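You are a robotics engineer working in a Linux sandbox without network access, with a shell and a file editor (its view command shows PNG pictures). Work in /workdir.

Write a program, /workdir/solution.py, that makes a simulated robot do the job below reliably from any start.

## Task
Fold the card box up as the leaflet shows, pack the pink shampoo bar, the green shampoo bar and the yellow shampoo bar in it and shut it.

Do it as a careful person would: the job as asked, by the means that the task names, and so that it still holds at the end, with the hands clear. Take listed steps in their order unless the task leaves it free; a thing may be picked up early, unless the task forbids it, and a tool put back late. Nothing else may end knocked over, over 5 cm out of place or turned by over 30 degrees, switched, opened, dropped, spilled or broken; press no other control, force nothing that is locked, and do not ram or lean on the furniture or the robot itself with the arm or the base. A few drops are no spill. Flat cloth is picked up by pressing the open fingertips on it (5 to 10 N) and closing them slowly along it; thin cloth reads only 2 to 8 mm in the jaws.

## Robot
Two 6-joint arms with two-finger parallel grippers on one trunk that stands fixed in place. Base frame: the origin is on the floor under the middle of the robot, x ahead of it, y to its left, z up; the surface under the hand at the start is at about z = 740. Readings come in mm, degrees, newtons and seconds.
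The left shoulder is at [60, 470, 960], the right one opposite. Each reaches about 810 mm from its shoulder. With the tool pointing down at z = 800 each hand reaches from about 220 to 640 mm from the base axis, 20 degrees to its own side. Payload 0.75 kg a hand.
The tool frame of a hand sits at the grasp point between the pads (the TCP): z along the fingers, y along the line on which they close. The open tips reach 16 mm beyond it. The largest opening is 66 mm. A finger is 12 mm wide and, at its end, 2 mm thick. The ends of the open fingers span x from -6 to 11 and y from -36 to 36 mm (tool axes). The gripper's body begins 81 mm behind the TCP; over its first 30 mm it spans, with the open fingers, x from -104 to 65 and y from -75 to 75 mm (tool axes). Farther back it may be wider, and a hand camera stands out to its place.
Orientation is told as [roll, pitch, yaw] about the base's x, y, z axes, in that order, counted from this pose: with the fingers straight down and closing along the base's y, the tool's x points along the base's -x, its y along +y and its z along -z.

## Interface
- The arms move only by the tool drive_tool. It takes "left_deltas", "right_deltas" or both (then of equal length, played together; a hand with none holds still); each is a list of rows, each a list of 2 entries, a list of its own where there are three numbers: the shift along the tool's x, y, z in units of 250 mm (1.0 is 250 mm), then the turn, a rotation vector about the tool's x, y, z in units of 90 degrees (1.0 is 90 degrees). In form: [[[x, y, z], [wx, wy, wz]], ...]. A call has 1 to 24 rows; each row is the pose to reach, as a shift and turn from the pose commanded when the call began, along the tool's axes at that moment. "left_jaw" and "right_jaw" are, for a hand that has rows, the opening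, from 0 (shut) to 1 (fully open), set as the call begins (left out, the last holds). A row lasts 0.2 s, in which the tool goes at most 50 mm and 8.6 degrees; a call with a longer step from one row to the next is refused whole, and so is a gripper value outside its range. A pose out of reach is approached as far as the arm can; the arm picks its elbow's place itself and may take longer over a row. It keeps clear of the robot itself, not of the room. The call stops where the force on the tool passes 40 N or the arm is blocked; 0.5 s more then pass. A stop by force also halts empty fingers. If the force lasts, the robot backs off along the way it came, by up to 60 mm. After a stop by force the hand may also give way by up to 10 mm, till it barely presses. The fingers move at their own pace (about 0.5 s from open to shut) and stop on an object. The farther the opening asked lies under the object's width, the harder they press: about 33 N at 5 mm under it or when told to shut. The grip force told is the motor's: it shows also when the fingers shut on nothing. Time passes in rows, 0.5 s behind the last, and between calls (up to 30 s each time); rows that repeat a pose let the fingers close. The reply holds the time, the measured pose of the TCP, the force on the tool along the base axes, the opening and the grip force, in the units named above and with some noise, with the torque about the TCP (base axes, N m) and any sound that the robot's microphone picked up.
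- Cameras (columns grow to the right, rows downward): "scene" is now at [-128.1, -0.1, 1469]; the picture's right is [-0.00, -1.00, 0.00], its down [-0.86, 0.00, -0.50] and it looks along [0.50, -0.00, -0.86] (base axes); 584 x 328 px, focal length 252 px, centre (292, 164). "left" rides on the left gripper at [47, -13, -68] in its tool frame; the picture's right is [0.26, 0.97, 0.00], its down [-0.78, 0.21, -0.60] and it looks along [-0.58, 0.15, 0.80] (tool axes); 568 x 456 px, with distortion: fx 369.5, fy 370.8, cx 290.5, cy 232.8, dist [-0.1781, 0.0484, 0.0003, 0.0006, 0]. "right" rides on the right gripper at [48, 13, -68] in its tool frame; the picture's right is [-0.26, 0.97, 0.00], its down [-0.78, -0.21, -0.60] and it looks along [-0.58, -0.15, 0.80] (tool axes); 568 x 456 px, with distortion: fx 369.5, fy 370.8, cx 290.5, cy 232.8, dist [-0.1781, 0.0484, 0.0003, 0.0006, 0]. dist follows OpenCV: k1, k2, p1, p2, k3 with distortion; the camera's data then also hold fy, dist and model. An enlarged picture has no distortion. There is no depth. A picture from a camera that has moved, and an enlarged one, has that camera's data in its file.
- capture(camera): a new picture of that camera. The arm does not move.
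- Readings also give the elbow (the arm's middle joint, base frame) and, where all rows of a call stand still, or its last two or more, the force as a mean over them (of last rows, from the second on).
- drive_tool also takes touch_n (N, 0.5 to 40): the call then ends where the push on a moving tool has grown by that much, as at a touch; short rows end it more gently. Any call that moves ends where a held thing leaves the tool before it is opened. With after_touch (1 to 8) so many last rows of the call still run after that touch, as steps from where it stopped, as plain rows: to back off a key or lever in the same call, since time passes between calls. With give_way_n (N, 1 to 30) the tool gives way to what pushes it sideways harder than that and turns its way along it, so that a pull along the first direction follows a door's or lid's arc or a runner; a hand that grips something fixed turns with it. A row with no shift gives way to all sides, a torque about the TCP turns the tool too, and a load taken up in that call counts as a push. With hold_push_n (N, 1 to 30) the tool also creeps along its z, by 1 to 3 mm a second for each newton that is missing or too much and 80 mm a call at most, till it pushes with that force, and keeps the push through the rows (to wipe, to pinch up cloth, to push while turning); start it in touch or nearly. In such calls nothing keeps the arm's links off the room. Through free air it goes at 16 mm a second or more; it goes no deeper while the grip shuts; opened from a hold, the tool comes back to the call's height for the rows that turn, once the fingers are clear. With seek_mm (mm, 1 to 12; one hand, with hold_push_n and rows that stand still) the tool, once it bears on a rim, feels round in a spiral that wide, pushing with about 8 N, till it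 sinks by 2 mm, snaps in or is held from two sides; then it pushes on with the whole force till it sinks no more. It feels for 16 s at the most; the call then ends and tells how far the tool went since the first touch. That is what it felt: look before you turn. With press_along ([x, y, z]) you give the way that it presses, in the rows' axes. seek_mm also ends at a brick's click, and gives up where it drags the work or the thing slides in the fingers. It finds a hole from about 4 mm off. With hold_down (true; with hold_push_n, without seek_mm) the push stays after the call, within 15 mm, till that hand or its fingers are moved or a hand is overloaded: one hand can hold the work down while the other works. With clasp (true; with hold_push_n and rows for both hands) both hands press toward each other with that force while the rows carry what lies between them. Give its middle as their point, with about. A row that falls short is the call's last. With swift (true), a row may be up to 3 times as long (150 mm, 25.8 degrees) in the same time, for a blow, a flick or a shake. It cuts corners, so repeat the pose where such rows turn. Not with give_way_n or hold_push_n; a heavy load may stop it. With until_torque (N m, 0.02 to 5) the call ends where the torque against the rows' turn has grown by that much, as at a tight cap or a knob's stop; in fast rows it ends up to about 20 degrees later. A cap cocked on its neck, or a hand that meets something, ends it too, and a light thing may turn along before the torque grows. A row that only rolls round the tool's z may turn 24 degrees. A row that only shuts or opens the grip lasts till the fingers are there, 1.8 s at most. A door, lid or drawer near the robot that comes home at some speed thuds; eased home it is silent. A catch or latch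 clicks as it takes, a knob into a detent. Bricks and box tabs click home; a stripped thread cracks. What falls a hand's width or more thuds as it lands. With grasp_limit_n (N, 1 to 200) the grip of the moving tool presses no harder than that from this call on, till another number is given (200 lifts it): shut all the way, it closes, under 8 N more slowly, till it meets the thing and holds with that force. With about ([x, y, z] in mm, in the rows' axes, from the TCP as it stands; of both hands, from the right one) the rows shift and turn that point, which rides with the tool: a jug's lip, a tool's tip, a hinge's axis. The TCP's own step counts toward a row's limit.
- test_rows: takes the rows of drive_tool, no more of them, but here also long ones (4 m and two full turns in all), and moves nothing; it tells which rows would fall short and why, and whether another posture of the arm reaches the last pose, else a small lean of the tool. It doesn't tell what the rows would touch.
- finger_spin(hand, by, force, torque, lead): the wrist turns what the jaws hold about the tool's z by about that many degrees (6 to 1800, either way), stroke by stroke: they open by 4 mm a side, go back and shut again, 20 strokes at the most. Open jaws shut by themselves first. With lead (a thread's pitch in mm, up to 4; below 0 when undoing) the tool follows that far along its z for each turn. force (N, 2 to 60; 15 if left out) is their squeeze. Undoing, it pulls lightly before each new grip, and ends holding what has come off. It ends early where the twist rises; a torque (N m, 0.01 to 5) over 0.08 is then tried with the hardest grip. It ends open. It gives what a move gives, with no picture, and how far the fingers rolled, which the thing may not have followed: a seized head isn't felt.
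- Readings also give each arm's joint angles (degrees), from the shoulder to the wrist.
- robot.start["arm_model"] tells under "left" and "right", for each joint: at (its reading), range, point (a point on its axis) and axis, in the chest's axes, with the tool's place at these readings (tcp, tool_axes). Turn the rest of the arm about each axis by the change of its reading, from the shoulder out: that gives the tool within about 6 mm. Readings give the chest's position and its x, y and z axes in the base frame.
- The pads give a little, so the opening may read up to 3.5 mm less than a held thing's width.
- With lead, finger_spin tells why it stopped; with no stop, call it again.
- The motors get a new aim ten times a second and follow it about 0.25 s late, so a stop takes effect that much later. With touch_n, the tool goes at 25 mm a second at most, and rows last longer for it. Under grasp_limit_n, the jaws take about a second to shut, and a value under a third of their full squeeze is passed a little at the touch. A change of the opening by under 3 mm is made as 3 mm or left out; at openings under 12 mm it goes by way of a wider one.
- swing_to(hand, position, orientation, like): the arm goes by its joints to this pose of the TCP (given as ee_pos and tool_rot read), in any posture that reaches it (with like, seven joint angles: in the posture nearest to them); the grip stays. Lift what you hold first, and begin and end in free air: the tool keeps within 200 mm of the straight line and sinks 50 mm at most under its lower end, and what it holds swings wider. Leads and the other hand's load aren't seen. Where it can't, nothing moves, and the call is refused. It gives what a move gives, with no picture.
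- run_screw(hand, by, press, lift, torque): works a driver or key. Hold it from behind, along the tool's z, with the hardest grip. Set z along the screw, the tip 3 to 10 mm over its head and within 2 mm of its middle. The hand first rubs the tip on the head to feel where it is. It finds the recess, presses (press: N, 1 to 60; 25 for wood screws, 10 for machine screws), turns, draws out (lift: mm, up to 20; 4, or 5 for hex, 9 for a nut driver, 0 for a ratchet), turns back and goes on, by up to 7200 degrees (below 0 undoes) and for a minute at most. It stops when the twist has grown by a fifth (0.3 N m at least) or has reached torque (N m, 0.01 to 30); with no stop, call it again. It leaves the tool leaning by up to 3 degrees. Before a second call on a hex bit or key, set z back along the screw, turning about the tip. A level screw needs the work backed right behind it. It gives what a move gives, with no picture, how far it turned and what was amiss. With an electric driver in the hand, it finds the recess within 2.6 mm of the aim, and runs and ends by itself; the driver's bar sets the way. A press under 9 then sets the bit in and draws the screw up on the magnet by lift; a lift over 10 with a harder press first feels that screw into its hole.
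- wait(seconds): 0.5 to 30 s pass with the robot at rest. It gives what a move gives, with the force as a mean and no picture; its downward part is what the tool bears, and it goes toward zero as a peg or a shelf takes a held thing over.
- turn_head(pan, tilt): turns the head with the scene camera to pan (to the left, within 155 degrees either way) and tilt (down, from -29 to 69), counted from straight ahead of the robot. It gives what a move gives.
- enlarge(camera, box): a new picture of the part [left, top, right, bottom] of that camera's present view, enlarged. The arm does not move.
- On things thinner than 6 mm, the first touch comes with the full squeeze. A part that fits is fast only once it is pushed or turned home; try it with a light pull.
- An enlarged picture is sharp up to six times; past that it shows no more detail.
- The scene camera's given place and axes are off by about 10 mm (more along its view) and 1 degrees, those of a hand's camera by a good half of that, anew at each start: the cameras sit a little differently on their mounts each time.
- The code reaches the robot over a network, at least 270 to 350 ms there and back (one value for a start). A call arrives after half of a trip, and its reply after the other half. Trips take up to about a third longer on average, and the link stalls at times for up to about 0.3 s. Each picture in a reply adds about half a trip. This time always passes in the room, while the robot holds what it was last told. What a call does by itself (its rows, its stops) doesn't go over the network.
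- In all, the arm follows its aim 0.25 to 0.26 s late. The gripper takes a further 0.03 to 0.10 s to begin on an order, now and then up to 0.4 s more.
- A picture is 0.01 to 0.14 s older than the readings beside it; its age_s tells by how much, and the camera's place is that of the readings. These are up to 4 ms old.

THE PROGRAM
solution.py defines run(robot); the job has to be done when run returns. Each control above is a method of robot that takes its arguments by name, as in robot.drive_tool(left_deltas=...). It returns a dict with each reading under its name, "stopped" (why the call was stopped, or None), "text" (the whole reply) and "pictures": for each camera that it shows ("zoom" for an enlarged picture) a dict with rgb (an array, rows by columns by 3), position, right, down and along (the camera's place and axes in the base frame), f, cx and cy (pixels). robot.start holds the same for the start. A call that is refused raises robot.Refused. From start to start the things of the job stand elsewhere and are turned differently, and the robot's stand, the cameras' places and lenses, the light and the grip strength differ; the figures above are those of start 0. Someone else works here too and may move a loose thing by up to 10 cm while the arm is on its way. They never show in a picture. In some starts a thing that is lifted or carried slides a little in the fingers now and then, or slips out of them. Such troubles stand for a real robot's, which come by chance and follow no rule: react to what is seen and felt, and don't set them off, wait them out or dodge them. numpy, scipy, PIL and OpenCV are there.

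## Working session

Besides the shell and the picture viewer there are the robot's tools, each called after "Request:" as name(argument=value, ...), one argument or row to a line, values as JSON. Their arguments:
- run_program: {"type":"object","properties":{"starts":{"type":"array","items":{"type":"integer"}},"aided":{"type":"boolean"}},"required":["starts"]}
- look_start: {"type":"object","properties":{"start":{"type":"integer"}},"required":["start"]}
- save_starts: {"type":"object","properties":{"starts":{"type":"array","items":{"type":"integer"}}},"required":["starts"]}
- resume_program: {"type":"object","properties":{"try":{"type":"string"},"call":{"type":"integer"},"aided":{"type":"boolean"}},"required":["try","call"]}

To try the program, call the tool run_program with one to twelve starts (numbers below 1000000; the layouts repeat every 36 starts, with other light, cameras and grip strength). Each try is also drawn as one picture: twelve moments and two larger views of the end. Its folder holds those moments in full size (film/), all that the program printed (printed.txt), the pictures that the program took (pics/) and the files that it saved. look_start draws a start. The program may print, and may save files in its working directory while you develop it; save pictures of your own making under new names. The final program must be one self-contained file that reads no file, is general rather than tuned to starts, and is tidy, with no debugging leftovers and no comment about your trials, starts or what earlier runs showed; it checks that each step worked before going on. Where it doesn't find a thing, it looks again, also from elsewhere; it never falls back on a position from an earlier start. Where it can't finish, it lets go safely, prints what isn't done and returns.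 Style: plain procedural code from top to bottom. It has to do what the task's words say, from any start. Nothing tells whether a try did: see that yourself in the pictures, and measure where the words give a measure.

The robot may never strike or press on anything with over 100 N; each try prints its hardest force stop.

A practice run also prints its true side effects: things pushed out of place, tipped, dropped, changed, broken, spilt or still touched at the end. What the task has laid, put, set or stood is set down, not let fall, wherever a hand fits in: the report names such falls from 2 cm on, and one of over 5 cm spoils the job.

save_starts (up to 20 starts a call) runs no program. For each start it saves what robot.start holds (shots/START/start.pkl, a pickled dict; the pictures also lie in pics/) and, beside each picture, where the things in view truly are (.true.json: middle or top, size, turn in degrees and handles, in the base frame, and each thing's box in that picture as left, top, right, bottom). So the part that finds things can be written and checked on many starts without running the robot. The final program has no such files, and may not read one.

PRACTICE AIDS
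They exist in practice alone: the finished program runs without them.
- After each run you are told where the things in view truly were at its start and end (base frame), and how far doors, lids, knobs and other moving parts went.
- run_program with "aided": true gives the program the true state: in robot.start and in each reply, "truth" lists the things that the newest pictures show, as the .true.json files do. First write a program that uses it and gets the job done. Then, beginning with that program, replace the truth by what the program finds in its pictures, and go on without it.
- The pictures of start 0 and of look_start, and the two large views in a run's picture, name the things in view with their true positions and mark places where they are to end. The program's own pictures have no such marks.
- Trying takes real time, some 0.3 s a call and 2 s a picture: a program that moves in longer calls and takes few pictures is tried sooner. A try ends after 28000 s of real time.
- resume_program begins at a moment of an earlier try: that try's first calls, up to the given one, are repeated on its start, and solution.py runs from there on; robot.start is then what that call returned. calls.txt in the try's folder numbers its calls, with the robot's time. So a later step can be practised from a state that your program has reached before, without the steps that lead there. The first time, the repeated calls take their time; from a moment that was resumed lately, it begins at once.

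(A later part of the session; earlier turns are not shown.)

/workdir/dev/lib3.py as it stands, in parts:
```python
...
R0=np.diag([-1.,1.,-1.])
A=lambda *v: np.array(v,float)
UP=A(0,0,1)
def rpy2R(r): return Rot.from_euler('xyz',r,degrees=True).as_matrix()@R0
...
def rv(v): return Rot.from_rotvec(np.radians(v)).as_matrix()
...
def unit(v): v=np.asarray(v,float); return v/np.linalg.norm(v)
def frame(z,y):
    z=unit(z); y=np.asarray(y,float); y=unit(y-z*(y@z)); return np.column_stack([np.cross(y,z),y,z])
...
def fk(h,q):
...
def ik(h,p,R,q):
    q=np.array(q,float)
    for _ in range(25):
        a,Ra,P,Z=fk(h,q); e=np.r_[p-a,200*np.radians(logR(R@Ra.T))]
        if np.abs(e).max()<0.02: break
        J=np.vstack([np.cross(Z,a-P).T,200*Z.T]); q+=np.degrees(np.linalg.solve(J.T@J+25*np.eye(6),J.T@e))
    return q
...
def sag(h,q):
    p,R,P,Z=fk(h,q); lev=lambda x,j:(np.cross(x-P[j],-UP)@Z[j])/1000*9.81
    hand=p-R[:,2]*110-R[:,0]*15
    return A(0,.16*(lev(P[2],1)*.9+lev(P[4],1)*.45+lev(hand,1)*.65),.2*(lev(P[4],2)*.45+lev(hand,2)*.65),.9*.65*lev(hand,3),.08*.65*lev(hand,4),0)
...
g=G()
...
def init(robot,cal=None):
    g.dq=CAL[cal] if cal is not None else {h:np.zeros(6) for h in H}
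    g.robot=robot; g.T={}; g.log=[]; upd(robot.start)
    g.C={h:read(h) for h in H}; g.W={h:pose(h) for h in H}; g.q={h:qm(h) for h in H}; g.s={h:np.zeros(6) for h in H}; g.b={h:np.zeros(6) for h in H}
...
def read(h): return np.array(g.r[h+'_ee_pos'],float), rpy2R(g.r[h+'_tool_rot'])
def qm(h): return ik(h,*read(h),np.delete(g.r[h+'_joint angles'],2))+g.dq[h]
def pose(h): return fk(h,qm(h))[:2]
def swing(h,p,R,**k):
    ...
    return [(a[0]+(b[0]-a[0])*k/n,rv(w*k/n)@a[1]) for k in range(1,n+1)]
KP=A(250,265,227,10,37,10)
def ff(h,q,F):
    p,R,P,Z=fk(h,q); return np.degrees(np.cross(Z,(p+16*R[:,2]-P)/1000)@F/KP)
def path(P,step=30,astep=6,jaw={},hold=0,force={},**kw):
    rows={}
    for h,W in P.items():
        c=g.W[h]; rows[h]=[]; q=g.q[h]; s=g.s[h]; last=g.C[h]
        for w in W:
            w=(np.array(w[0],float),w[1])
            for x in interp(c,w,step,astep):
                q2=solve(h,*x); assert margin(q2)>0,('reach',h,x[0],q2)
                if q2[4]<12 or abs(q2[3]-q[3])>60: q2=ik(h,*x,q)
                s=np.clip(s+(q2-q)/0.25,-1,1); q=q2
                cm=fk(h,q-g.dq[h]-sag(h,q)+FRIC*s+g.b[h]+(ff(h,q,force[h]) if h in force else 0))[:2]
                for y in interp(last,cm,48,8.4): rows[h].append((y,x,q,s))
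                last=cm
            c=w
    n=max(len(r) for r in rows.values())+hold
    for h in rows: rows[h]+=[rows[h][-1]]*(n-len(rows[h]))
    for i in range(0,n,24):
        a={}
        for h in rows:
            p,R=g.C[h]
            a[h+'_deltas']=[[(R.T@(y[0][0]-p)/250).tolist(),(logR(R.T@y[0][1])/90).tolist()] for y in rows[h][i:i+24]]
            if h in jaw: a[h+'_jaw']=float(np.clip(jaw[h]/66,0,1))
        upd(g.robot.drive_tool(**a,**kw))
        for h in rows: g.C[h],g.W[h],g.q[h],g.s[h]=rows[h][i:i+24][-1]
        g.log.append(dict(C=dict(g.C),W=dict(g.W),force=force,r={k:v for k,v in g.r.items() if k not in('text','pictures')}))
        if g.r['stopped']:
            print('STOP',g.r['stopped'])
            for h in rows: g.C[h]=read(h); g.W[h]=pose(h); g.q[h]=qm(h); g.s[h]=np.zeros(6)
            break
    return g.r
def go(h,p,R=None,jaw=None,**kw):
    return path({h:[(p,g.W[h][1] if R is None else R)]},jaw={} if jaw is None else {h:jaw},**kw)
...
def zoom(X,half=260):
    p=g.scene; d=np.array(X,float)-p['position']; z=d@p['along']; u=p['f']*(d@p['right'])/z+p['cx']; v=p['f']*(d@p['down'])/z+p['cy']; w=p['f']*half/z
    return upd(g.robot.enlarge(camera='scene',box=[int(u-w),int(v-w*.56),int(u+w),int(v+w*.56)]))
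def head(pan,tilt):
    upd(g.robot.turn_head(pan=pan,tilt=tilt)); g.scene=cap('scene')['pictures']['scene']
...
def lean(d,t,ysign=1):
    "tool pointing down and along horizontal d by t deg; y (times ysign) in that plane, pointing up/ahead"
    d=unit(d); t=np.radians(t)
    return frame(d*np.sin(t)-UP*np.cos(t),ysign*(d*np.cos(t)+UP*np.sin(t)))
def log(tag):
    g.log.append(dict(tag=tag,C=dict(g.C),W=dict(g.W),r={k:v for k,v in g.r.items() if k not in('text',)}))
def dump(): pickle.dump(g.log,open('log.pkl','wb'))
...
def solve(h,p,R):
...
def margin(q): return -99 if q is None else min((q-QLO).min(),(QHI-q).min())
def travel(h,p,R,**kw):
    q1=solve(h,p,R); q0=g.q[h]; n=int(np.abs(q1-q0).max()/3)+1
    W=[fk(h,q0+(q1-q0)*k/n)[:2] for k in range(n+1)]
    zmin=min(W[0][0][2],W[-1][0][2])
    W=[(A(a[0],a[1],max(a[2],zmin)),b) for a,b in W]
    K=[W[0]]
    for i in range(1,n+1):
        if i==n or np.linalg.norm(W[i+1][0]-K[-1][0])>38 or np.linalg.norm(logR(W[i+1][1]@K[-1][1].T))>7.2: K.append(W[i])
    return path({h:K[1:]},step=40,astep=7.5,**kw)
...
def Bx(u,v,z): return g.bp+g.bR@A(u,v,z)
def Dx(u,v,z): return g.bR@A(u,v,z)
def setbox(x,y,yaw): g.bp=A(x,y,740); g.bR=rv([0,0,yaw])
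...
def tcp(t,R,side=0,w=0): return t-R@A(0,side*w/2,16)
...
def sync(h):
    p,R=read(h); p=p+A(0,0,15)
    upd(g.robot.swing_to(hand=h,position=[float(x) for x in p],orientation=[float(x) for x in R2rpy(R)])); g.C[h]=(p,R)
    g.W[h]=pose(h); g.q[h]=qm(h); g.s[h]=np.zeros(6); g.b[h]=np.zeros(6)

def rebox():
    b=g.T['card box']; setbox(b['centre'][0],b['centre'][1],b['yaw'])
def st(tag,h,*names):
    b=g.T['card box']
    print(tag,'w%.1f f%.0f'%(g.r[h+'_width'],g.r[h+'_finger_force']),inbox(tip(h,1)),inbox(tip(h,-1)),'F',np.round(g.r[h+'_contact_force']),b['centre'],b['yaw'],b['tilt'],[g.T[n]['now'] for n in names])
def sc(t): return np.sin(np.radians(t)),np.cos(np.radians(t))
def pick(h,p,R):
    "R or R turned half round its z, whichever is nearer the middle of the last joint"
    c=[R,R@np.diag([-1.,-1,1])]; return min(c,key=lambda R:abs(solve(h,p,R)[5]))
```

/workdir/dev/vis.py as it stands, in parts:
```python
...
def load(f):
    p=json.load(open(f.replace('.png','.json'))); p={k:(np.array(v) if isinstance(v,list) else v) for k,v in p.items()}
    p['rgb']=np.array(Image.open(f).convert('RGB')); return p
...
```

```bash
cd /workdir && cat $(ls -d runs/* | tail -1)/printed.txt | head -28
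```

```text
pressed w0.0 f25 [ 0.9 41.   7. ] [ 0.9 41.   7. ] F [ 2.  3. 18.] [400.0, 9.0, 741.0] 172.0 0 []
dragged w0.0 f26 [-11.1 258.    5.6] [-11.1 258.    5.6] F [2. 7. 9.] [391.0, -192.0, 741.0] 167.0 0 []
pressed w65.8 f0 [31.5  1.   5.8] [-34.3   0.3   6. ] F [ 1. -1. 25.] [390.0, -195.0, 741.0] 167.0 0 []
twisted 20 w65.5 f0 [41.7 11.7  6.1] [-20.  -10.5   6.9] F [ 7.  6. 10.] [381.0, -202.0, 741.0] 168.0 0 []
pressed w65.5 f0 [33.8 69.2  5.4] [-31.7  69.3   5.4] F [-2. -1. 25.] [379.0, -203.0, 741.0] 168.0 0 []
twisted -20 w65.4 f0 [34.3 65.3  5.5] [-26.9  88.4   5.9] F [ 4. -5. 15.] [380.0, -201.0, 741.0] 168.0 0 []
pressed w65.8 f0 [-23.2  63.9   5.7] [-89.   63.3   5.9] F [-1. -0. 23.] [380.0, -200.0, 741.0] 167.0 0 []
twisted 20 w65.2 f0 [-36.9  64.2   5.9] [-99.   44.3   5.6] F [ -9. -10.  22.] [381.0, -198.0, 741.0] 177.0 0 []
pressed w65.8 f0 [-121.6  -12.5    6.4] [-121.6   53.3    6.6] F [ 5.  1. 21.] [380.0, -198.0, 741.0] 177.0 0 []
twisted -20 w65.2 f0 [-128.1   17.8    7.3] [-107.    79.5    6.5] F [ 8. 10. 10.] [373.0, -207.0, 741.0] 171.0 0 []
pressed w65.8 f0 [-118.3  -10.5    6.2] [-118.6   55.3    6.4] F [-3. -3. 22.] [371.0, -211.0, 741.0] 170.0 0 []
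twisted 10 w64.6 f0 [-120.4  -14.3    6.2] [-129.6   49.6    7.2] F [ -9. -12.  22.] [373.0, -209.0, 742.0] 171.0 0 []
pressed w0.0 f26 [1.  2.2 5.7] [1.  2.2 5.7] F [-2. -2. 25.] [371.0, -208.0, 741.0] 172.0 0 []
STOP stopped in row 3 (right hand): the force on the tool passed its limit at 40 N (the readings are from after the stop); the commanded pose is now the measured one
dragged w0.0 f0 [-5.4 -3.2  6.1] [-5.4 -3.2  6.1] F [3. 3. 2.] [377.0, -204.0, 741.0] 172.0 0 []
down w65.5 f0 [148.3   3.7   3.1] [82.8  3.5  5.3] F [-1. -1. 30.] [377.0, -205.0, 741.0] 172.0 0 [0.3]
close w60.1 f10 [142.8   3.6   3.7] [82.8  3.3  5.6] F [-5. -5. 27.] [377.0, -205.0, 741.0] 172.0 0 [0.4]
t10 w59.2 f10 [141.    4.2  14.9] [82.5  3.1  5.6] F [-11.  -7.  26.] [378.0, -204.0, 741.0] 172.0 0 [15.2]
t20 w40.4 f0 [118.6   5.2  17.6] [80.   2.7  6. ] F [-4. -2. 21.] [380.0, -201.0, 741.0] 174.0 0 [5.3]
up w66.0 f0 [142.5  -0.7  60.1] [76.5 -0.6 60.7] F [ 4.  6. -3.] [375.0, -202.0, 742.0] 174.0 0 [5.4]
straddle w49.9 f0 [153.2   0.   15.2] [103.3  -0.2  15.7] F [1. 1. 3.] [375.0, -202.0, 742.0] 174.0 0 [5.4]
shut w0.0 f25 [128.4  -0.4  14. ] [128.4  -0.4  14. ] F [1. 2. 3.] [375.0, -202.0, 742.0] 174.0 0 [5.4]
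risen w0.0 f26 [96.  -2.2 58.7] [96.  -2.2 58.7] F [-1. -0. -6.] [375.0, -202.0, 742.0] 174.0 0 [5.4]
tilted w0.0 f26 [79.6 -2.2 55.5] [79.6 -2.2 55.5] F [-6. -5.  2.] [375.0, -202.0, 742.0] 174.0 0 [5.4]
free w40.0 f0 [115.   -1.3  81. ] [75.  -1.3 81.4] F [ 5.  6. -4.] [375.0, -202.0, 742.0] 174.0 0 [5.4]
STOP stopped in row 3 (right hand): the force on the tool passed its limit at 40 N (the readings are from after the stop); the commanded pose is now the measured one
straddle w50.1 f0 [27.1  1.6  5.8] [-23.    1.8   6.2] F [-1.  0.  2.] [375.0, -202.0, 741.0] 174.0 0 [5.4]
risen w0.0 f26 [92.7 -3.9 28.7] [92.7 -3.9 28.7] F [ 4.  5. -4.] [376.0, -202.0, 741.0] 174.0 0 [5.4]
```

```bash
cd /workdir
python3 - <<'EOF'
s=open('/workdir/dev/lib3.py').read()
s=s.replace("def pose(h): return fk(h,qm(h))[:2]","DP={'left':A(0,0,-.4),'right':A(0,0,2.8)}\ndef pose(h):\n    p,R=fk(h,qm(h))[:2]; return p-DP[h],R")
s=s.replace("q2=solve(h,*x); assert","q2=solve(h,x[0]+DP[h],x[1]); assert").replace("q2=ik(h,*x,q)\n","q2=ik(h,x[0]+DP[h],x[1],q)\n")
s=s.replace("q1=solve(h,p,R); q0=g.q[h];","q1=solve(h,p+DP[h],R); assert margin(q1)>0,('travel',h,p,q1)\n    q0=g.q[h];")
s=s.replace("W=[(A(a[0],a[1],max(a[2],zmin)),b) for a,b in W]","W=[(A(a[0],a[1],max(a[2],zmin))-DP[h],b) for a,b in W]")
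s=s.replace("def travel(h,p,R,**kw):\n","def travel(h,p,R,**kw):\n    p=np.array(p,float)\n")
s=s.replace("w=(np.array(w[0],float),w[1])","f=w[2] if len(w)>2 else force.get(h); w=(np.array(w[0],float),w[1])")
s=s.replace("(ff(h,q,force[h]) if h in force else 0)","(ff(h,q,f) if f is not None else 0)")
s+='''
SH={'left':A(60,470,0),'right':A(60,-470,0)}
def out(h,p): return unit((p-SH[h])*A(1,1,0))
def hold(h,p,N=15,t=45,az=0):
    R=pick(h,p+UP*16,lean(rv([0,0,az])@out(h,p),t))
    travel(h,tcp(p+UP*60,R),R,jaw={h:0}); go(h,tcp(p+UP*6,R)); go(h,tcp(p,R),force={h:-UP*N},hold=1)
def leave(h,up=70): go(h,pose(h)[0]+UP*up)
def drag(h,at,to,N=7):
    p=Bx(*at,3); hold(h,p,N,15); R=g.W[h][1]; d=A(*to,740)-g.bp
    go(h,tcp(p+d,R),force={h:-UP*N+unit(d)*N*.7},step=15,hold=1); st('dragged',h); leave(h); rebox()
'''
open('/workdir/dev/lib3.py','w').write(s)
EOF
cat > dev/e11.py <<'EOF'
def side(h,sg,name,top=160):
    rebox(); hold('left',Bx(-sg*20,-42,3),16); st('hold','left'); rebox()
    v=38
    R=frame(Dx(-sg*sc(5)[0],0,-sc(5)[1]),Dx(sg,0,0)); 
    if R[:,0]@Dx(0,-1,0)<0: R=R@np.diag([-1.,-1,1])
    s=1 if R[:,1]@Dx(sg,0,0)>0 else -1
    print(solve(h,Bx(sg*119,v,20),R))
    def P(u,z,fu=0,fz=0): return tcp(Bx(sg*u,v,z),R,s,66),R,Dx(sg*fu,0,fz)
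    def Q(th,r,f=0,n=0): a,b=sc(th); return P(96.5+r*b,1.5+r*a,-f*b-n*a,-f*a+n*b)
    travel(h,*P(150,60)[:2],jaw={h:66}); path({h:[P(150,6)]}); path({h:[P(150,0,0,-4)]},hold=1); st('down',h,name)
    path({h:[P(141.5,0,-9,-3)]},step=4,hold=1); st('edge',h,name)
    for a,b in ((0,12),(12,24),(24,48)):
        path({h:[Q(t,45,8,2) for t in np.linspace(a,b,5)[1:]]}); st('th%d'%b,h,name)
        if g.T[name]['now']<b/2: leave(h); return
    path({h:[Q(55,41,3,3),Q(65,35,0,3),Q(80,30,0,4),Q(95,30,0,5)]}); st('th95',h,name)
    path({h:[Q(t,32,0,6) for t in range(105,top+1,5)]},hold=1); st('top',h,name)
    path({h:[Q(t,32) for t in range(top-10,85,-10)]+[P(115,40),P(115,70)]}); st('free',h,name); leave('left')
def run(robot):
    init(robot,8); setbox(400.3,9.2,171.6)
    try:
        sync('left'); sync('right')
        travel('left',[330,400,1000],R0)
        head(-15,55)
        drag('right',(0,20),(350,-150)); travel('right',[330,-330,900],R0)
        side('right',-1,'left side')
        drag('right',(0,20),(390,-150)); travel('right',[330,-330,900],R0)
        side('right',1,'right side',170)
        travel('left',[330,400,1000],R0); travel('right',[330,-450,950],R0); zoom(Bx(0,40,0))
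    finally: dump()
EOF
cat dev/lib3.py dev/e11.py > solution.py
```

```text
(no output)
```

Request:
run_program(
  starts=[8],
  aided=true,
)

```text
start 8: the program crashed; ended at 28 s after 14 calls; force stops 0; side effects: none; picture: runs/024_start8/film.png
truly, at the start (base frame, mm): card box middle [400.0, 9.0, 741.0], turned 172.0 degrees; shampoo bar middle [300.0, 353.0, 759.0], turned -102.0 degrees; card box inside top [400.0, 7.0, 743.0], turned 172.0 degrees; shampoo bar middle [386.0, 325.0, 759.0], turned -116.0 degrees; shampoo bar middle [471.0, 297.0, 759.0], turned -105.0 degrees; card box right side middle [282.0, 26.0, 741.0], turned to 0.0 degrees (shut 90.0, open 0.0); card box right back ear middle [269.0, -66.0, 741.0], turned to 0.0 degrees (shut 90.0, open 0.0); card box right front ear middle [297.0, 122.0, 741.0], turned to -0.0 degrees (shut 90.0, open 0.0); drying board middle [386.0, 325.0, 744.0], turned -108.0 degrees; card box back wall middle [387.0, -84.0, 741.0], turned to -0.0 degrees (shut 90.0, open 0.0); card box front wall middle [414.0, 102.0, 741.0], turned to -0.0 degrees (shut 90.0, open 0.0); card box right lid wing middle [265.0, -159.0, 741.0], turned to 0.0 degrees (shut 90.0, open 0.0); card box wall top middle [418.0, 128.0, 741.0], turned to -0.0 degrees (shut 90.0, open 0.0); card box inner wall middle [422.0, 153.0, 741.0], turned to 0.0 degrees (shut 90.0, open 0.0); card box lid middle [374.0, -172.0, 741.0], turned to 0.0 degrees (shut 90.0, open 0.0); card box left side middle [518.0, -8.0, 741.0], turned to 0.0 degrees (shut 90.0, open 0.0)
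truly, at the end (base frame, mm): card box middle [351.0, -140.0, 741.0], turned 173.0 degrees; shampoo bar middle [300.0, 353.0, 759.0], turned -102.0 degrees; card box inside top [351.0, -142.0, 743.0], turned 173.0 degrees; shampoo bar middle [386.0, 325.0, 759.0], turned -116.0 degrees; shampoo bar middle [471.0, 297.0, 759.0], turned -105.0 degrees; card box front wall middle [363.0, -47.0, 742.0], turned to 0.1 degrees (shut 90.0, open 0.0); card box wall top middle [366.0, -21.0, 742.0], turned to 0.0 degrees (shut 90.0, open 0.0); card box inner wall middle [369.0, 4.0, 742.0], turned to 0.0 degrees (shut 90.0, open 0.0); card box right front ear middle [245.0, -30.0, 742.0], turned to 0.0 degrees (shut 90.0, open 0.0); card box right side middle [233.0, -126.0, 742.0], turned to 0.2 degrees (shut 90.0, open 0.0); card box back wall middle [340.0, -234.0, 741.0], turned to 0.0 degrees (shut 90.0, open 0.0); card box left front ear middle [481.0, -59.0, 742.0], turned to 0.3 degrees (shut 90.0, open 0.0); card box left side middle [469.0, -155.0, 742.0], turned to 0.3 degrees (shut 90.0, open 0.0); card box lid middle [329.0, -322.0, 741.0], turned to -0.0 degrees (shut 90.0, open 0.0); card box right back ear middle [222.0, -219.0, 742.0], turned to 0.2 degrees (shut 90.0, open 0.0); card box lid flap middle [319.0, -406.0, 742.0], turned to 0.0 degrees (shut 90.0, open 0.0)
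truly, parts that move: card box right side turns from 90 (shut) to 0 (open) degrees: 0 at the start, 0 to 0.2 on the way, 0.2 at the end; card box right back ear turns from 90 (shut) to 0 (open) degrees: 0 at the start, 0 to 0.2 on the way, 0.2 at the end; card box right front ear turns from 90 (shut) to 0 (open) degrees: -0 at the start, -0 to -0 on the way, 0 at the end; card box back wall turns from 90 (shut) to 0 (open) degrees: -0 at the start, -0 to -0 on the way, 0 at the end; card box front wall turns from 90 (shut) to 0 (open) degrees: -0 at the start, -0 to 0.1 on the way, 0.1 at the end; card box right lid wing turns from 90 (shut) to 0 (open) degrees: 0 at the start, 0 to 0 on the way, 0 at the end; card box wall top turns from 90 (shut) to 0 (open) degrees: -0 at the start, -0 to -0 on the way, 0 at the end; card box inner wall turns from 90 (shut) to 0 (open) degrees: 0 at the start, 0 to 0 on the way, 0 at the end
dragged w0.0 f25 [ 32.  189.6   2.9] [ 32.  189.6   2.9] F [4. 7. 4.] [352.0, -139.0, 741.0] 173.0 0 []
Traceback (most recent call last):
  File "solution.py", line 229, in run
    side('right',-1,'left side')
    ~~~~^^^^^^^^^^^^^^^^^^^^^^^^
  File "solution.py", line 206, in side
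    rebox(); hold('left',Bx(-sg*20,-42,3),16); st('hold','left'); rebox()
             ~~~~^^^^^^^^^^^^^^^^^^^^^^^^^^^^
  File "solution.py", line 200, in hold
    travel(h,tcp(p+UP*60,R),R,jaw={h:0}); go(h,tcp(p+UP*6,R)); go(h,tcp(p,R),force={h:-UP*N},hold=1)
                                                               ~~^^^^^^^^^^^^^^^^^^^^^^^^^^^^^^^^^^^
  File "solution.py", line 100, in go
    return path({h:[(p,g.W[h][1] if R is None else R)]},jaw={} if jaw is None else {h:jaw},**kw)
  File "solution.py", line 76, in path
    q2=solve(h,x[0]+DP[h],x[1]); assert margin(q2)>0,('reach',h,x[0],q2)
                                        ^^^^^^^^^^^^
AssertionError: ('reach', 'left', array([331.3, -85.7, 754.3]), array([  64. ,   49.6,   85.9, -180. ,    0.5,   90. ]))
```

```bash
cd /workdir && python3 - <<'EOF'
s=open('/workdir/dev/lib3.py').read()
s=s.replace("    R=pick(h,p+UP*16,lean(rv([0,0,az])@out(h,p),t))\n","""    for t in range(t,0,-2):
        R=lean(rv([0,0,az])@out(h,p),t); q=solve(h,tcp(p,R),R)
        if q is not None and q[4]>15 and abs(q[3])<80: break
    R=pick(h,tcp(p,R),R)
""")
open('/workdir/dev/lib3.py','w').write(s)
EOF
cat dev/lib3.py dev/e11.py > solution.py
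```

```text
(no output)
```

Request:
run_program(
  starts=[8],
  aided=true,
)

```text
start 8: the program ran to its end; ended at 98 s after 44 calls; force stops 0; side effects: none; picture: runs/025_start8/film.png
truly, at the start (base frame, mm): card box middle [400.0, 9.0, 741.0], turned 172.0 degrees; shampoo bar middle [300.0, 353.0, 759.0], turned -102.0 degrees; card box inside top [400.0, 7.0, 743.0], turned 172.0 degrees; shampoo bar middle [386.0, 325.0, 759.0], turned -116.0 degrees; shampoo bar middle [471.0, 297.0, 759.0], turned -105.0 degrees; card box right side middle [282.0, 26.0, 741.0], turned to 0.0 degrees (shut 90.0, open 0.0); card box right back ear middle [269.0, -66.0, 741.0], turned to 0.0 degrees (shut 90.0, open 0.0); card box right front ear middle [297.0, 122.0, 741.0], turned to -0.0 degrees (shut 90.0, open 0.0); drying board middle [386.0, 325.0, 744.0], turned -108.0 degrees; card box back wall middle [387.0, -84.0, 741.0], turned to -0.0 degrees (shut 90.0, open 0.0); card box front wall middle [414.0, 102.0, 741.0], turned to -0.0 degrees (shut 90.0, open 0.0); card box right lid wing middle [265.0, -159.0, 741.0], turned to 0.0 degrees (shut 90.0, open 0.0); card box wall top middle [418.0, 128.0, 741.0], turned to -0.0 degrees (shut 90.0, open 0.0); card box inner wall middle [422.0, 153.0, 741.0], turned to 0.0 degrees (shut 90.0, open 0.0); card box lid middle [374.0, -172.0, 741.0], turned to 0.0 degrees (shut 90.0, open 0.0); card box left side middle [518.0, -8.0, 741.0], turned to 0.0 degrees (shut 90.0, open 0.0)
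truly, at the end (base frame, mm): card box middle [349.0, -139.0, 742.0], turned 173.0 degrees; shampoo bar middle [300.0, 353.0, 759.0], turned -102.0 degrees; card box inside top [349.0, -140.0, 743.0], turned 173.0 degrees; shampoo bar middle [386.0, 325.0, 759.0], turned -116.0 degrees; shampoo bar middle [471.0, 297.0, 759.0], turned -105.0 degrees; drying board middle [386.0, 325.0, 744.0], turned -108.0 degrees; card box lid flap middle [319.0, -405.0, 741.0], turned to 0.0 degrees (shut 90.0, open 0.0); card box lid middle [328.0, -321.0, 742.0], turned to -0.0 degrees (shut 90.0, open 0.0); card box left lid wing middle [436.0, -336.0, 742.0], turned to 0.1 degrees (shut 90.0, open 0.0); card box right lid wing middle [220.0, -311.0, 742.0], turned to 0.1 degrees (shut 90.0, open 0.0); card box back wall middle [339.0, -232.0, 742.0], turned to -0.0 degrees (shut 90.0, open 0.0); card box left back ear middle [457.0, -245.0, 742.0], turned to 0.3 degrees (shut 90.0, open 0.0); card box right back ear middle [220.0, -218.0, 742.0], turned to 0.3 degrees (shut 90.0, open 0.0); card box left side middle [468.0, -152.0, 742.0], turned to 0.5 degrees (shut 90.0, open 0.0); card box right side middle [231.0, -125.0, 742.0], turned to 0.4 degrees (shut 90.0, open 0.0)
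truly, parts that move: card box right side turns from 90 (shut) to 0 (open) degrees: 0 at the start, 0 to 0.4 on the way, 0.4 at the end; card box right back ear turns from 90 (shut) to 0 (open) degrees: 0 at the start, 0 to 0.4 on the way, 0.3 at the end; card box right front ear turns from 90 (shut) to 0 (open) degrees: -0 at the start, -0 to 0.1 on the way, 0.1 at the end; card box back wall turns from 90 (shut) to 0 (open) degrees: -0 at the start, -0 to 0.1 on the way, -0 at the end; card box front wall turns from 90 (shut) to 0 (open) degrees: -0 at the start, -0 to 0.1 on the way, 0.1 at the end; card box right lid wing turns from 90 (shut) to 0 (open) degrees: 0 at the start, 0 to 0.1 on the way, 0.1 at the end; card box wall top turns from 90 (shut) to 0 (open) degrees: -0 at the start, -0 to -0 on the way, 0 at the end; card box inner wall turns from 90 (shut) to 0 (open) degrees: 0 at the start, 0 to 0 on the way, 0 at the end
dragged w0.0 f26 [ 32.9 188.6   3.2] [ 32.9 188.6   3.2] F [3. 8. 4.] [349.0, -140.0, 741.0] 175.0 0 []
hold w0.0 f26 [ 24.  -45.1   2.6] [ 24.  -45.1   2.6] F [-3.  6. 18.] [349.0, -141.0, 741.0] 175.0 0 []
[ 33.5  45.8  78.1   3.6  60.1 126.6]
down w65.4 f0 [-148.9   39.1    0.9] [-83.7  39.2   6.8] F [ 1. -0. 11.] [349.0, -141.0, 741.0] 175.0 0 [0.3]
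edge w66.0 f0 [-137.1   38.8    1.1] [-71.8  35.3  10.4] F [18.  4. -1.] [347.0, -142.0, 741.0] 174.0 0 [0.3]
th12 w66.0 f1 [-134.2   41.9    7.3] [-69.1  37.9  17.4] F [16.  2. -7.] [345.0, -143.0, 741.0] 173.0 0 [8.1]
th24 w66.0 f0 [-131.    44.9   12.6] [-66.   40.5  23.1] F [17.  2. -8.] [343.0, -144.0, 741.0] 172.0 0 [15.0]
th48 w66.0 f0 [-103.8   33.3   24.2] [-38.8  30.8  35.8] F [ 8.  5. -4.] [342.0, -144.0, 741.0] 172.0 0 [0.1]
dragged w0.0 f26 [-33.   15.9   3.5] [-33.   15.9   3.5] F [-11.  -0.  10.] [349.0, -143.0, 741.0] 173.0 0 []
hold w0.0 f26 [-19.4 -45.2   3.2] [-19.4 -45.2   3.2] F [-1.  2. 16.] [349.0, -144.0, 741.0] 173.0 0 []
[ 64.   23.8 123.1  -9.   31.7 168.6]
down w66.0 f0 [81.8 34.4 62.6] [147.5  34.5  56.5] F [ 1. -2.  2.] [349.0, -144.0, 741.0] 173.0 0 [0.4]
edge w66.0 f0 [58.  25.2 70.4] [123.   30.4  60.4] F [-3. -5.  2.] [349.0, -144.0, 741.0] 173.0 0 [0.4]
th12 w66.0 f0 [56.4 22.  85. ] [121.5  26.8  74.8] F [-1.  0. -5.] [349.0, -144.0, 741.0] 173.0 0 [0.4]
```

```bash
cd /workdir
cat > t3.py <<'EOF'
import sys,pickle; sys.path.insert(0,'dev')
from lib3 import *
np.set_printoptions(precision=2,suppress=True,linewidth=200)
for h in H:
  X=[];Y=[]
  for run in ('021_start8','023_start8','025_start8'):
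    for l in pickle.load(open(f'runs/{run}/log.pkl','rb')):
        r=l['r']; p,R=np.array(r[h+'_ee_pos']),rpy2R(r[h+'_tool_rot']); q=ik(h,p,R,np.delete(r[h+'_joint angles'],2)); qc=ik(h,*l['C'][h],q)
        F=np.array(r[h+'_contact_force'])
        if np.linalg.norm(F)<13 or r['stopped'] or p[2]>790: continue
        a,_,P,Z=fk(h,q); tau=np.cross(Z,(a-P)/1000)@F+Z@r[h+'_wrist_torque']; tau2=np.cross(Z,(a+16*R[:,2]-P)/1000)@F
        X.append(q-qc-sag(h,q)); Y.append(tau)
        if len(X)%2 and h=='right' or len(X)<3: print(h,F.round(),'dq',X[-1],'tau',tau)
  X,Y=np.array(X),np.array(Y)
  print(h,len(X),'kp',57.3*(X*Y).sum(0)/(X*X).sum(0),'corr',[np.corrcoef(X[:,j],Y[:,j])[0,1].round(2) for j in range(6)])
EOF
python3 t3.py
```

```text
left [-3.  6. 18.] dq [-0.04 -3.27 -0.86  0.15 -1.01 -0.05] tau [ -0.04 -10.16  -4.25   0.03  -1.17   0.03]
left [-3.  5. 18.] dq [-0.03 -3.26 -0.87 -0.03 -0.99  0.21] tau [  0.52 -10.42  -4.61   0.1   -1.34   0.06]
left 22 kp [143.73 191.19 287.32   6.52  98.59   0.51] corr [np.float64(0.66), np.float64(0.1), np.float64(0.81), np.float64(-0.53), np.float64(0.65), np.float64(0.56)]
right [ 1.  1. 20.] dq [ 0.35 -3.17 -1.25 -0.01 -0.84  0.06] tau [ -0.07 -11.13  -6.18  -0.08  -1.16   0.02]
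right [ 2.  3. 18.] dq [ 0.3  -3.24 -1.18  0.01 -0.85  0.  ] tau [  0.2  -10.8   -6.56   0.02  -1.52   0.06]
right [ 1. -1. 25.] dq [-0.39 -2.58 -1.2   0.15  0.39 -0.44] tau [ -0.39 -10.54  -4.94  -0.04   0.44  -0.15]
right [-2. -1. 25.] dq [ 0.38 -2.4  -1.07 -0.28  0.78  0.35] tau [ 0.06 -9.06 -3.61 -0.36  0.36  0.08]
right [-1. -0. 23.] dq [ 0.06 -2.54 -1.13 -0.06  0.5  -0.14] tau [ 0.08 -9.11 -3.93 -0.16  0.49 -0.07]
right [ 5.  1. 21.] dq [-0.23 -2.65 -1.77 -0.3   0.44  0.02] tau [ -0.69 -11.56  -6.89  -0.52  -0.72  -0.03]
right [-3. -3. 22.] dq [-0.3  -3.08 -0.68 -0.09  0.08  0.11] tau [-0.83 -9.55 -3.38 -0.33  1.19  0.25]
right [-2. -2. 25.] dq [-0.27 -2.74 -0.97 -0.07 -0.56  0.02] tau [-0.16 -9.42 -3.94 -0.06 -0.6  -0.02]
right [-5. -5. 27.] dq [ 0.17 -3.34 -0.5  -0.93  0.43  0.52] tau [ 0.19 -8.43 -1.96 -0.2   1.04  0.18]
right [-4. -2. 21.] dq [ 0.86 -2.88 -0.58  0.09  1.03  0.43] tau [ 0.61 -6.53 -1.24  0.35  1.74  0.04]
right [ 1.  3. 24.] dq [ 0.2  -3.73 -1.33  0.37  0.76 -0.09] tau [  0.75 -10.92  -5.63   0.66   0.48   0.24]
right [-4. -4. 14.] dq [ 0.21 -1.84 -0.98  0.22  0.09 -0.37] tau [ 0.17 -6.9  -2.29  0.02  0.41  0.12]
right [16.  2. -7.] dq [-2.34  0.75 -0.94 -1.05 -1.09 -0.49] tau [-3.54  0.1  -4.06 -1.23 -3.36  0.01]
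right [-4. -4. 19.] dq [-0.2  -1.57 -0.66  0.17 -0.1  -0.24] tau [-0.04 -6.74 -1.7   0.02  0.18  0.04]
right 26 kp [ 80.46 180.05 225.35  55.45 121.12  19.64] corr [np.float64(0.98), np.float64(0.88), np.float64(0.91), np.float64(0.88), np.float64(0.87), np.float64(0.84)]
```

```bash
cd /workdir && sed -i 's/^KP=A(250,265,227,10,37,10)/KP=A(80,200,240,55,110,20)/' dev/lib3.py && python3 - <<'EOF'
s=open('/workdir/dev/e11.py').read()
s=s.replace("""    travel(h,*P(150,60)[:2],jaw={h:66}); path({h:[P(150,6)]}); path({h:[P(150,0,0,-4)]},hold=1); st('down',h,name)
    path({h:[P(141.5,0,-9,-3)]},step=4,hold=1); st('edge',h,name)
    for a,b in ((0,12),(12,24),(24,48)):
        path({h:[Q(t,45,8,2) for t in np.linspace(a,b,5)[1:]]}); st('th%d'%b,h,name)
        if g.T[name]['now']<b/2: leave(h); return
""","""    travel(h,*P(148,60)[:2],jaw={h:66})
    for k in range(3):
        rebox(); path({h:[P(148,40),P(148,6),P(148,0,0,-5)]},hold=1); st('down',h,name)
        path({h:[P(141.5,0,-11,-6)]},step=4,hold=2); st('edge',h,name)
        for a,b in ((0,12),(12,24),(24,48)):
            path({h:[Q(t,45,7,2) for t in np.linspace(a,b,5)[1:]]}); st('th%d'%b,h,name)
            if g.T[name]['now']<b/3: leave(h,40); break
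        else: break
""")
s=s.replace("    if R[:,0]@Dx(0,-1,0)<0: R=R@np.diag([-1.,-1,1])\n","    R=pick(h,Bx(sg*119,v,20),R); print('x side',R[:,0])\n")
open('/workdir/dev/e11.py','w').write(s)
EOF
cat dev/lib3.py dev/e11.py > solution.py
```

```text
(no output)
```

Request:
run_program(
  starts=[8],
  aided=true,
)

```text
start 8: the program ran to its end; ended at 143 s after 69 calls; force stops 1, the hardest at 40 N; side effects: none; picture: runs/026_start8/film.png
truly, at the start (base frame, mm): card box middle [400.0, 9.0, 741.0], turned 172.0 degrees; shampoo bar middle [300.0, 353.0, 759.0], turned -102.0 degrees; card box inside top [400.0, 7.0, 743.0], turned 172.0 degrees; shampoo bar middle [386.0, 325.0, 759.0], turned -116.0 degrees; shampoo bar middle [471.0, 297.0, 759.0], turned -105.0 degrees; card box right side middle [282.0, 26.0, 741.0], turned to 0.0 degrees (shut 90.0, open 0.0); card box right back ear middle [269.0, -66.0, 741.0], turned to 0.0 degrees (shut 90.0, open 0.0); card box right front ear middle [297.0, 122.0, 741.0], turned to -0.0 degrees (shut 90.0, open 0.0); drying board middle [386.0, 325.0, 744.0], turned -108.0 degrees; card box back wall middle [387.0, -84.0, 741.0], turned to -0.0 degrees (shut 90.0, open 0.0); card box front wall middle [414.0, 102.0, 741.0], turned to -0.0 degrees (shut 90.0, open 0.0); card box right lid wing middle [265.0, -159.0, 741.0], turned to 0.0 degrees (shut 90.0, open 0.0); card box wall top middle [418.0, 128.0, 741.0], turned to -0.0 degrees (shut 90.0, open 0.0); card box inner wall middle [422.0, 153.0, 741.0], turned to 0.0 degrees (shut 90.0, open 0.0); card box lid middle [374.0, -172.0, 741.0], turned to 0.0 degrees (shut 90.0, open 0.0); card box left side middle [518.0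, -8.0, 741.0], turned to 0.0 degrees (shut 90.0, open 0.0)
truly, at the end (base frame, mm): card box middle [391.0, -144.0, 741.0], turned 166.0 degrees; shampoo bar middle [300.0, 353.0, 759.0], turned -102.0 degrees; card box inside top [391.0, -145.0, 743.0], turned 166.0 degrees; shampoo bar middle [386.0, 325.0, 759.0], turned -116.0 degrees; shampoo bar middle [471.0, 297.0, 759.0], turned -105.0 degrees; card box wall top middle [420.0, -27.0, 742.0], turned to 0.0 degrees (shut 90.0, open 0.0); card box front wall middle [414.0, -52.0, 742.0], turned to 0.1 degrees (shut 90.0, open 0.0); card box inner wall middle [426.0, -2.0, 742.0], turned to 0.0 degrees (shut 90.0, open 0.0); card box left front ear middle [516.0, -75.0, 763.0], turned to -4.1 degrees (shut 90.0, open 0.0); card box left side middle [491.0, -168.0, 763.0], turned to 74.4 degrees (shut 90.0, open 0.0); card box right front ear middle [299.0, -21.0, 742.0], turned to 0.1 degrees (shut 90.0, open 0.0); card box right side middle [275.0, -115.0, 742.0], turned to 0.1 degrees (shut 90.0, open 0.0); card box lid flap middle [326.0, -403.0, 742.0], turned to 0.0 degrees (shut 90.0, open 0.0); card box back wall middle [368.0, -235.0, 741.0], turned to 0.0 degrees (shut 90.0, open 0.0); card box left back ear middle [470.0, -260.0, 763.0], turned to -4.1 degrees (shut 90.0, open 0.0); card box lid middle [347.0, -321.0, 742.0], turned to 0.0 degrees (shut 90.0, open 0.0)
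truly, parts that move: card box right side turns from 90 (shut) to 0 (open) degrees: 0 at the start, 0 to 11.1 on the way, 0.1 at the end; card box right back ear turns from 90 (shut) to 0 (open) degrees: 0 at the start, 0 to 0.5 on the way, 0.4 at the end; card box right front ear turns from 90 (shut) to 0 (open) degrees: -0 at the start, -0 to 0.3 on the way, 0.1 at the end; card box back wall turns from 90 (shut) to 0 (open) degrees: -0 at the start, -0 to 0.1 on the way, 0 at the end; card box front wall turns from 90 (shut) to 0 (open) degrees: -0 at the start, -0 to 0.1 on the way, 0.1 at the end; card box right lid wing turns from 90 (shut) to 0 (open) degrees: 0 at the start, 0 to 0 on the way, 0 at the end; card box wall top turns from 90 (shut) to 0 (open) degrees: -0 at the start, -0 to -0 on the way, 0 at the end; card box inner wall turns from 90 (shut) to 0 (open) degrees: 0 at the start, 0 to 0 on the way, 0 at the end
.  0.  5.] [351.0, -144.0, 741.0] 168.0 0 [0.4]
th12 w66.0 f0 [-73.7  43.6  13.4] [-139.2   39.4    7.2] F [13.  2. -6.] [350.0, -144.0, 741.0] 168.0 0 [8.6]
th24 w66.0 f0 [-70.5  46.4  19.4] [-136.1   42.6   12.9] F [16.  2. -7.] [348.0, -145.0, 741.0] 167.0 0 [16.1]
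th48 w66.0 f0 [-62.   47.7  35.1] [-127.6   44.2   28.6] F [13.  2. -5.] [348.0, -145.0, 741.0] 167.0 0 [38.8]
th95 w66.0 f0 [-33.   42.5  40.8] [-98.7  38.8  35.6] F [ 7.  1. -0.] [348.0, -145.0, 741.0] 167.0 0 [82.6]
top w65.8 f0 [-6.1 40.1 24. ] [-71.6  36.1  18.7] F [-0. -4. 20.] [348.0, -145.0, 741.0] 167.0 0 [142.2]
free w66.0 f0 [-50.4  43.6  76. ] [-116.    38.8   70.5] F [-0. -0. -3.] [348.0, -145.0, 741.0] 167.0 0 [75.0]
dragged w0.0 f26 [-42.4  17.6   3.2] [-42.4  17.6   3.2] F [-10.  -3.  12.] [389.0, -144.0, 741.0] 165.0 0 []
hold w0.0 f26 [-20.2 -42.3   3.1] [-20.2 -42.3   3.1] F [-6.  7. 23.] [390.0, -146.0, 741.0] 165.0 0 []
x side [-0.3 -1.   0. ]
[ 59.7  27.7 115.1  -8.2  36.2  -8.7]
down w65.5 f0 [148.7  38.4   0.4] [83.5 38.2  6. ] F [-1. -2. 16.] [390.0, -146.0, 741.0] 165.0 0 [0.4]
edge w66.0 f1 [146.4  38.2   0.4] [80.6 36.4  6. ] F [-18.  -6.  16.] [390.0, -146.0, 741.0] 165.0 0 [0.4]
th12 w66.0 f1 [139.4  39.4   8.8] [73.7 38.5 14.8] F [-6.  3. -9.] [392.0, -147.0, 741.0] 165.0 0 [11.1]
th24 w65.7 f0 [123.9  38.6  20.7] [58.5 39.8 26.9] F [-1. -0. -5.] [392.0, -147.0, 741.0] 165.0 0 [0.0]
down w65.5 f0 [148.8  38.2   0.4] [83.6 37.9  6.4] F [ 0.  1. 16.] [392.0, -147.0, 741.0] 165.0 0 [0.0]
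edge w66.0 f1 [148.2  38.3   0.1] [82.5 36.8  5.7] F [-18.  -5.  17.] [392.0, -147.0, 741.0] 165.0 0 [0.0]
th12 w65.7 f0 [124.3  38.2  13.2] [59.  39.5 19.7] F [ 0. -0. -4.] [393.0, -147.0, 741.0] 166.0 0 [0.2]
down w65.4 f0 [149.3  36.6   0.4] [84.2 37.1  6.2] F [-3. -4. 16.] [393.0, -147.0, 741.0] 166.0 0 [0.2]
edge w66.0 f1 [148.9  36.9   0.3] [83.1 35.9  6. ] F [-20.  -7.  18.] [393.0, -147.0, 741.0] 166.0 0 [0.2]
th12 w65.7 f0 [124.8  37.8  13.5] [59.5 40.1 20. ] F [ 0.  0. -4.] [393.0, -147.0, 741.0] 166.0 0 [0.0]
th95 w65.7 f0 [84.1 38.9 30.9] [18.7 40.7 37.1] F [-5. -5.  2.] [393.0, -147.0, 741.0] 166.0 0 [0.0]
top w65.7 f0 [63.5 35.9  6. ] [-1.9 36.5 11.7] F [-7. -4.  8.] [393.0, -147.0, 741.0] 166.0 0 [0.0]
free w65.7 f0 [115.1  37.2  68.8] [49.6 38.4 74.3] F [-0. -1. -4.] [393.0, -148.0, 741.0] 166.0 0 [0.0]
STOP stopped in row 6 (left hand): the force on the tool passed its limit at 40 N (the readings are from after the stop); the commanded pose is now the measured one
```

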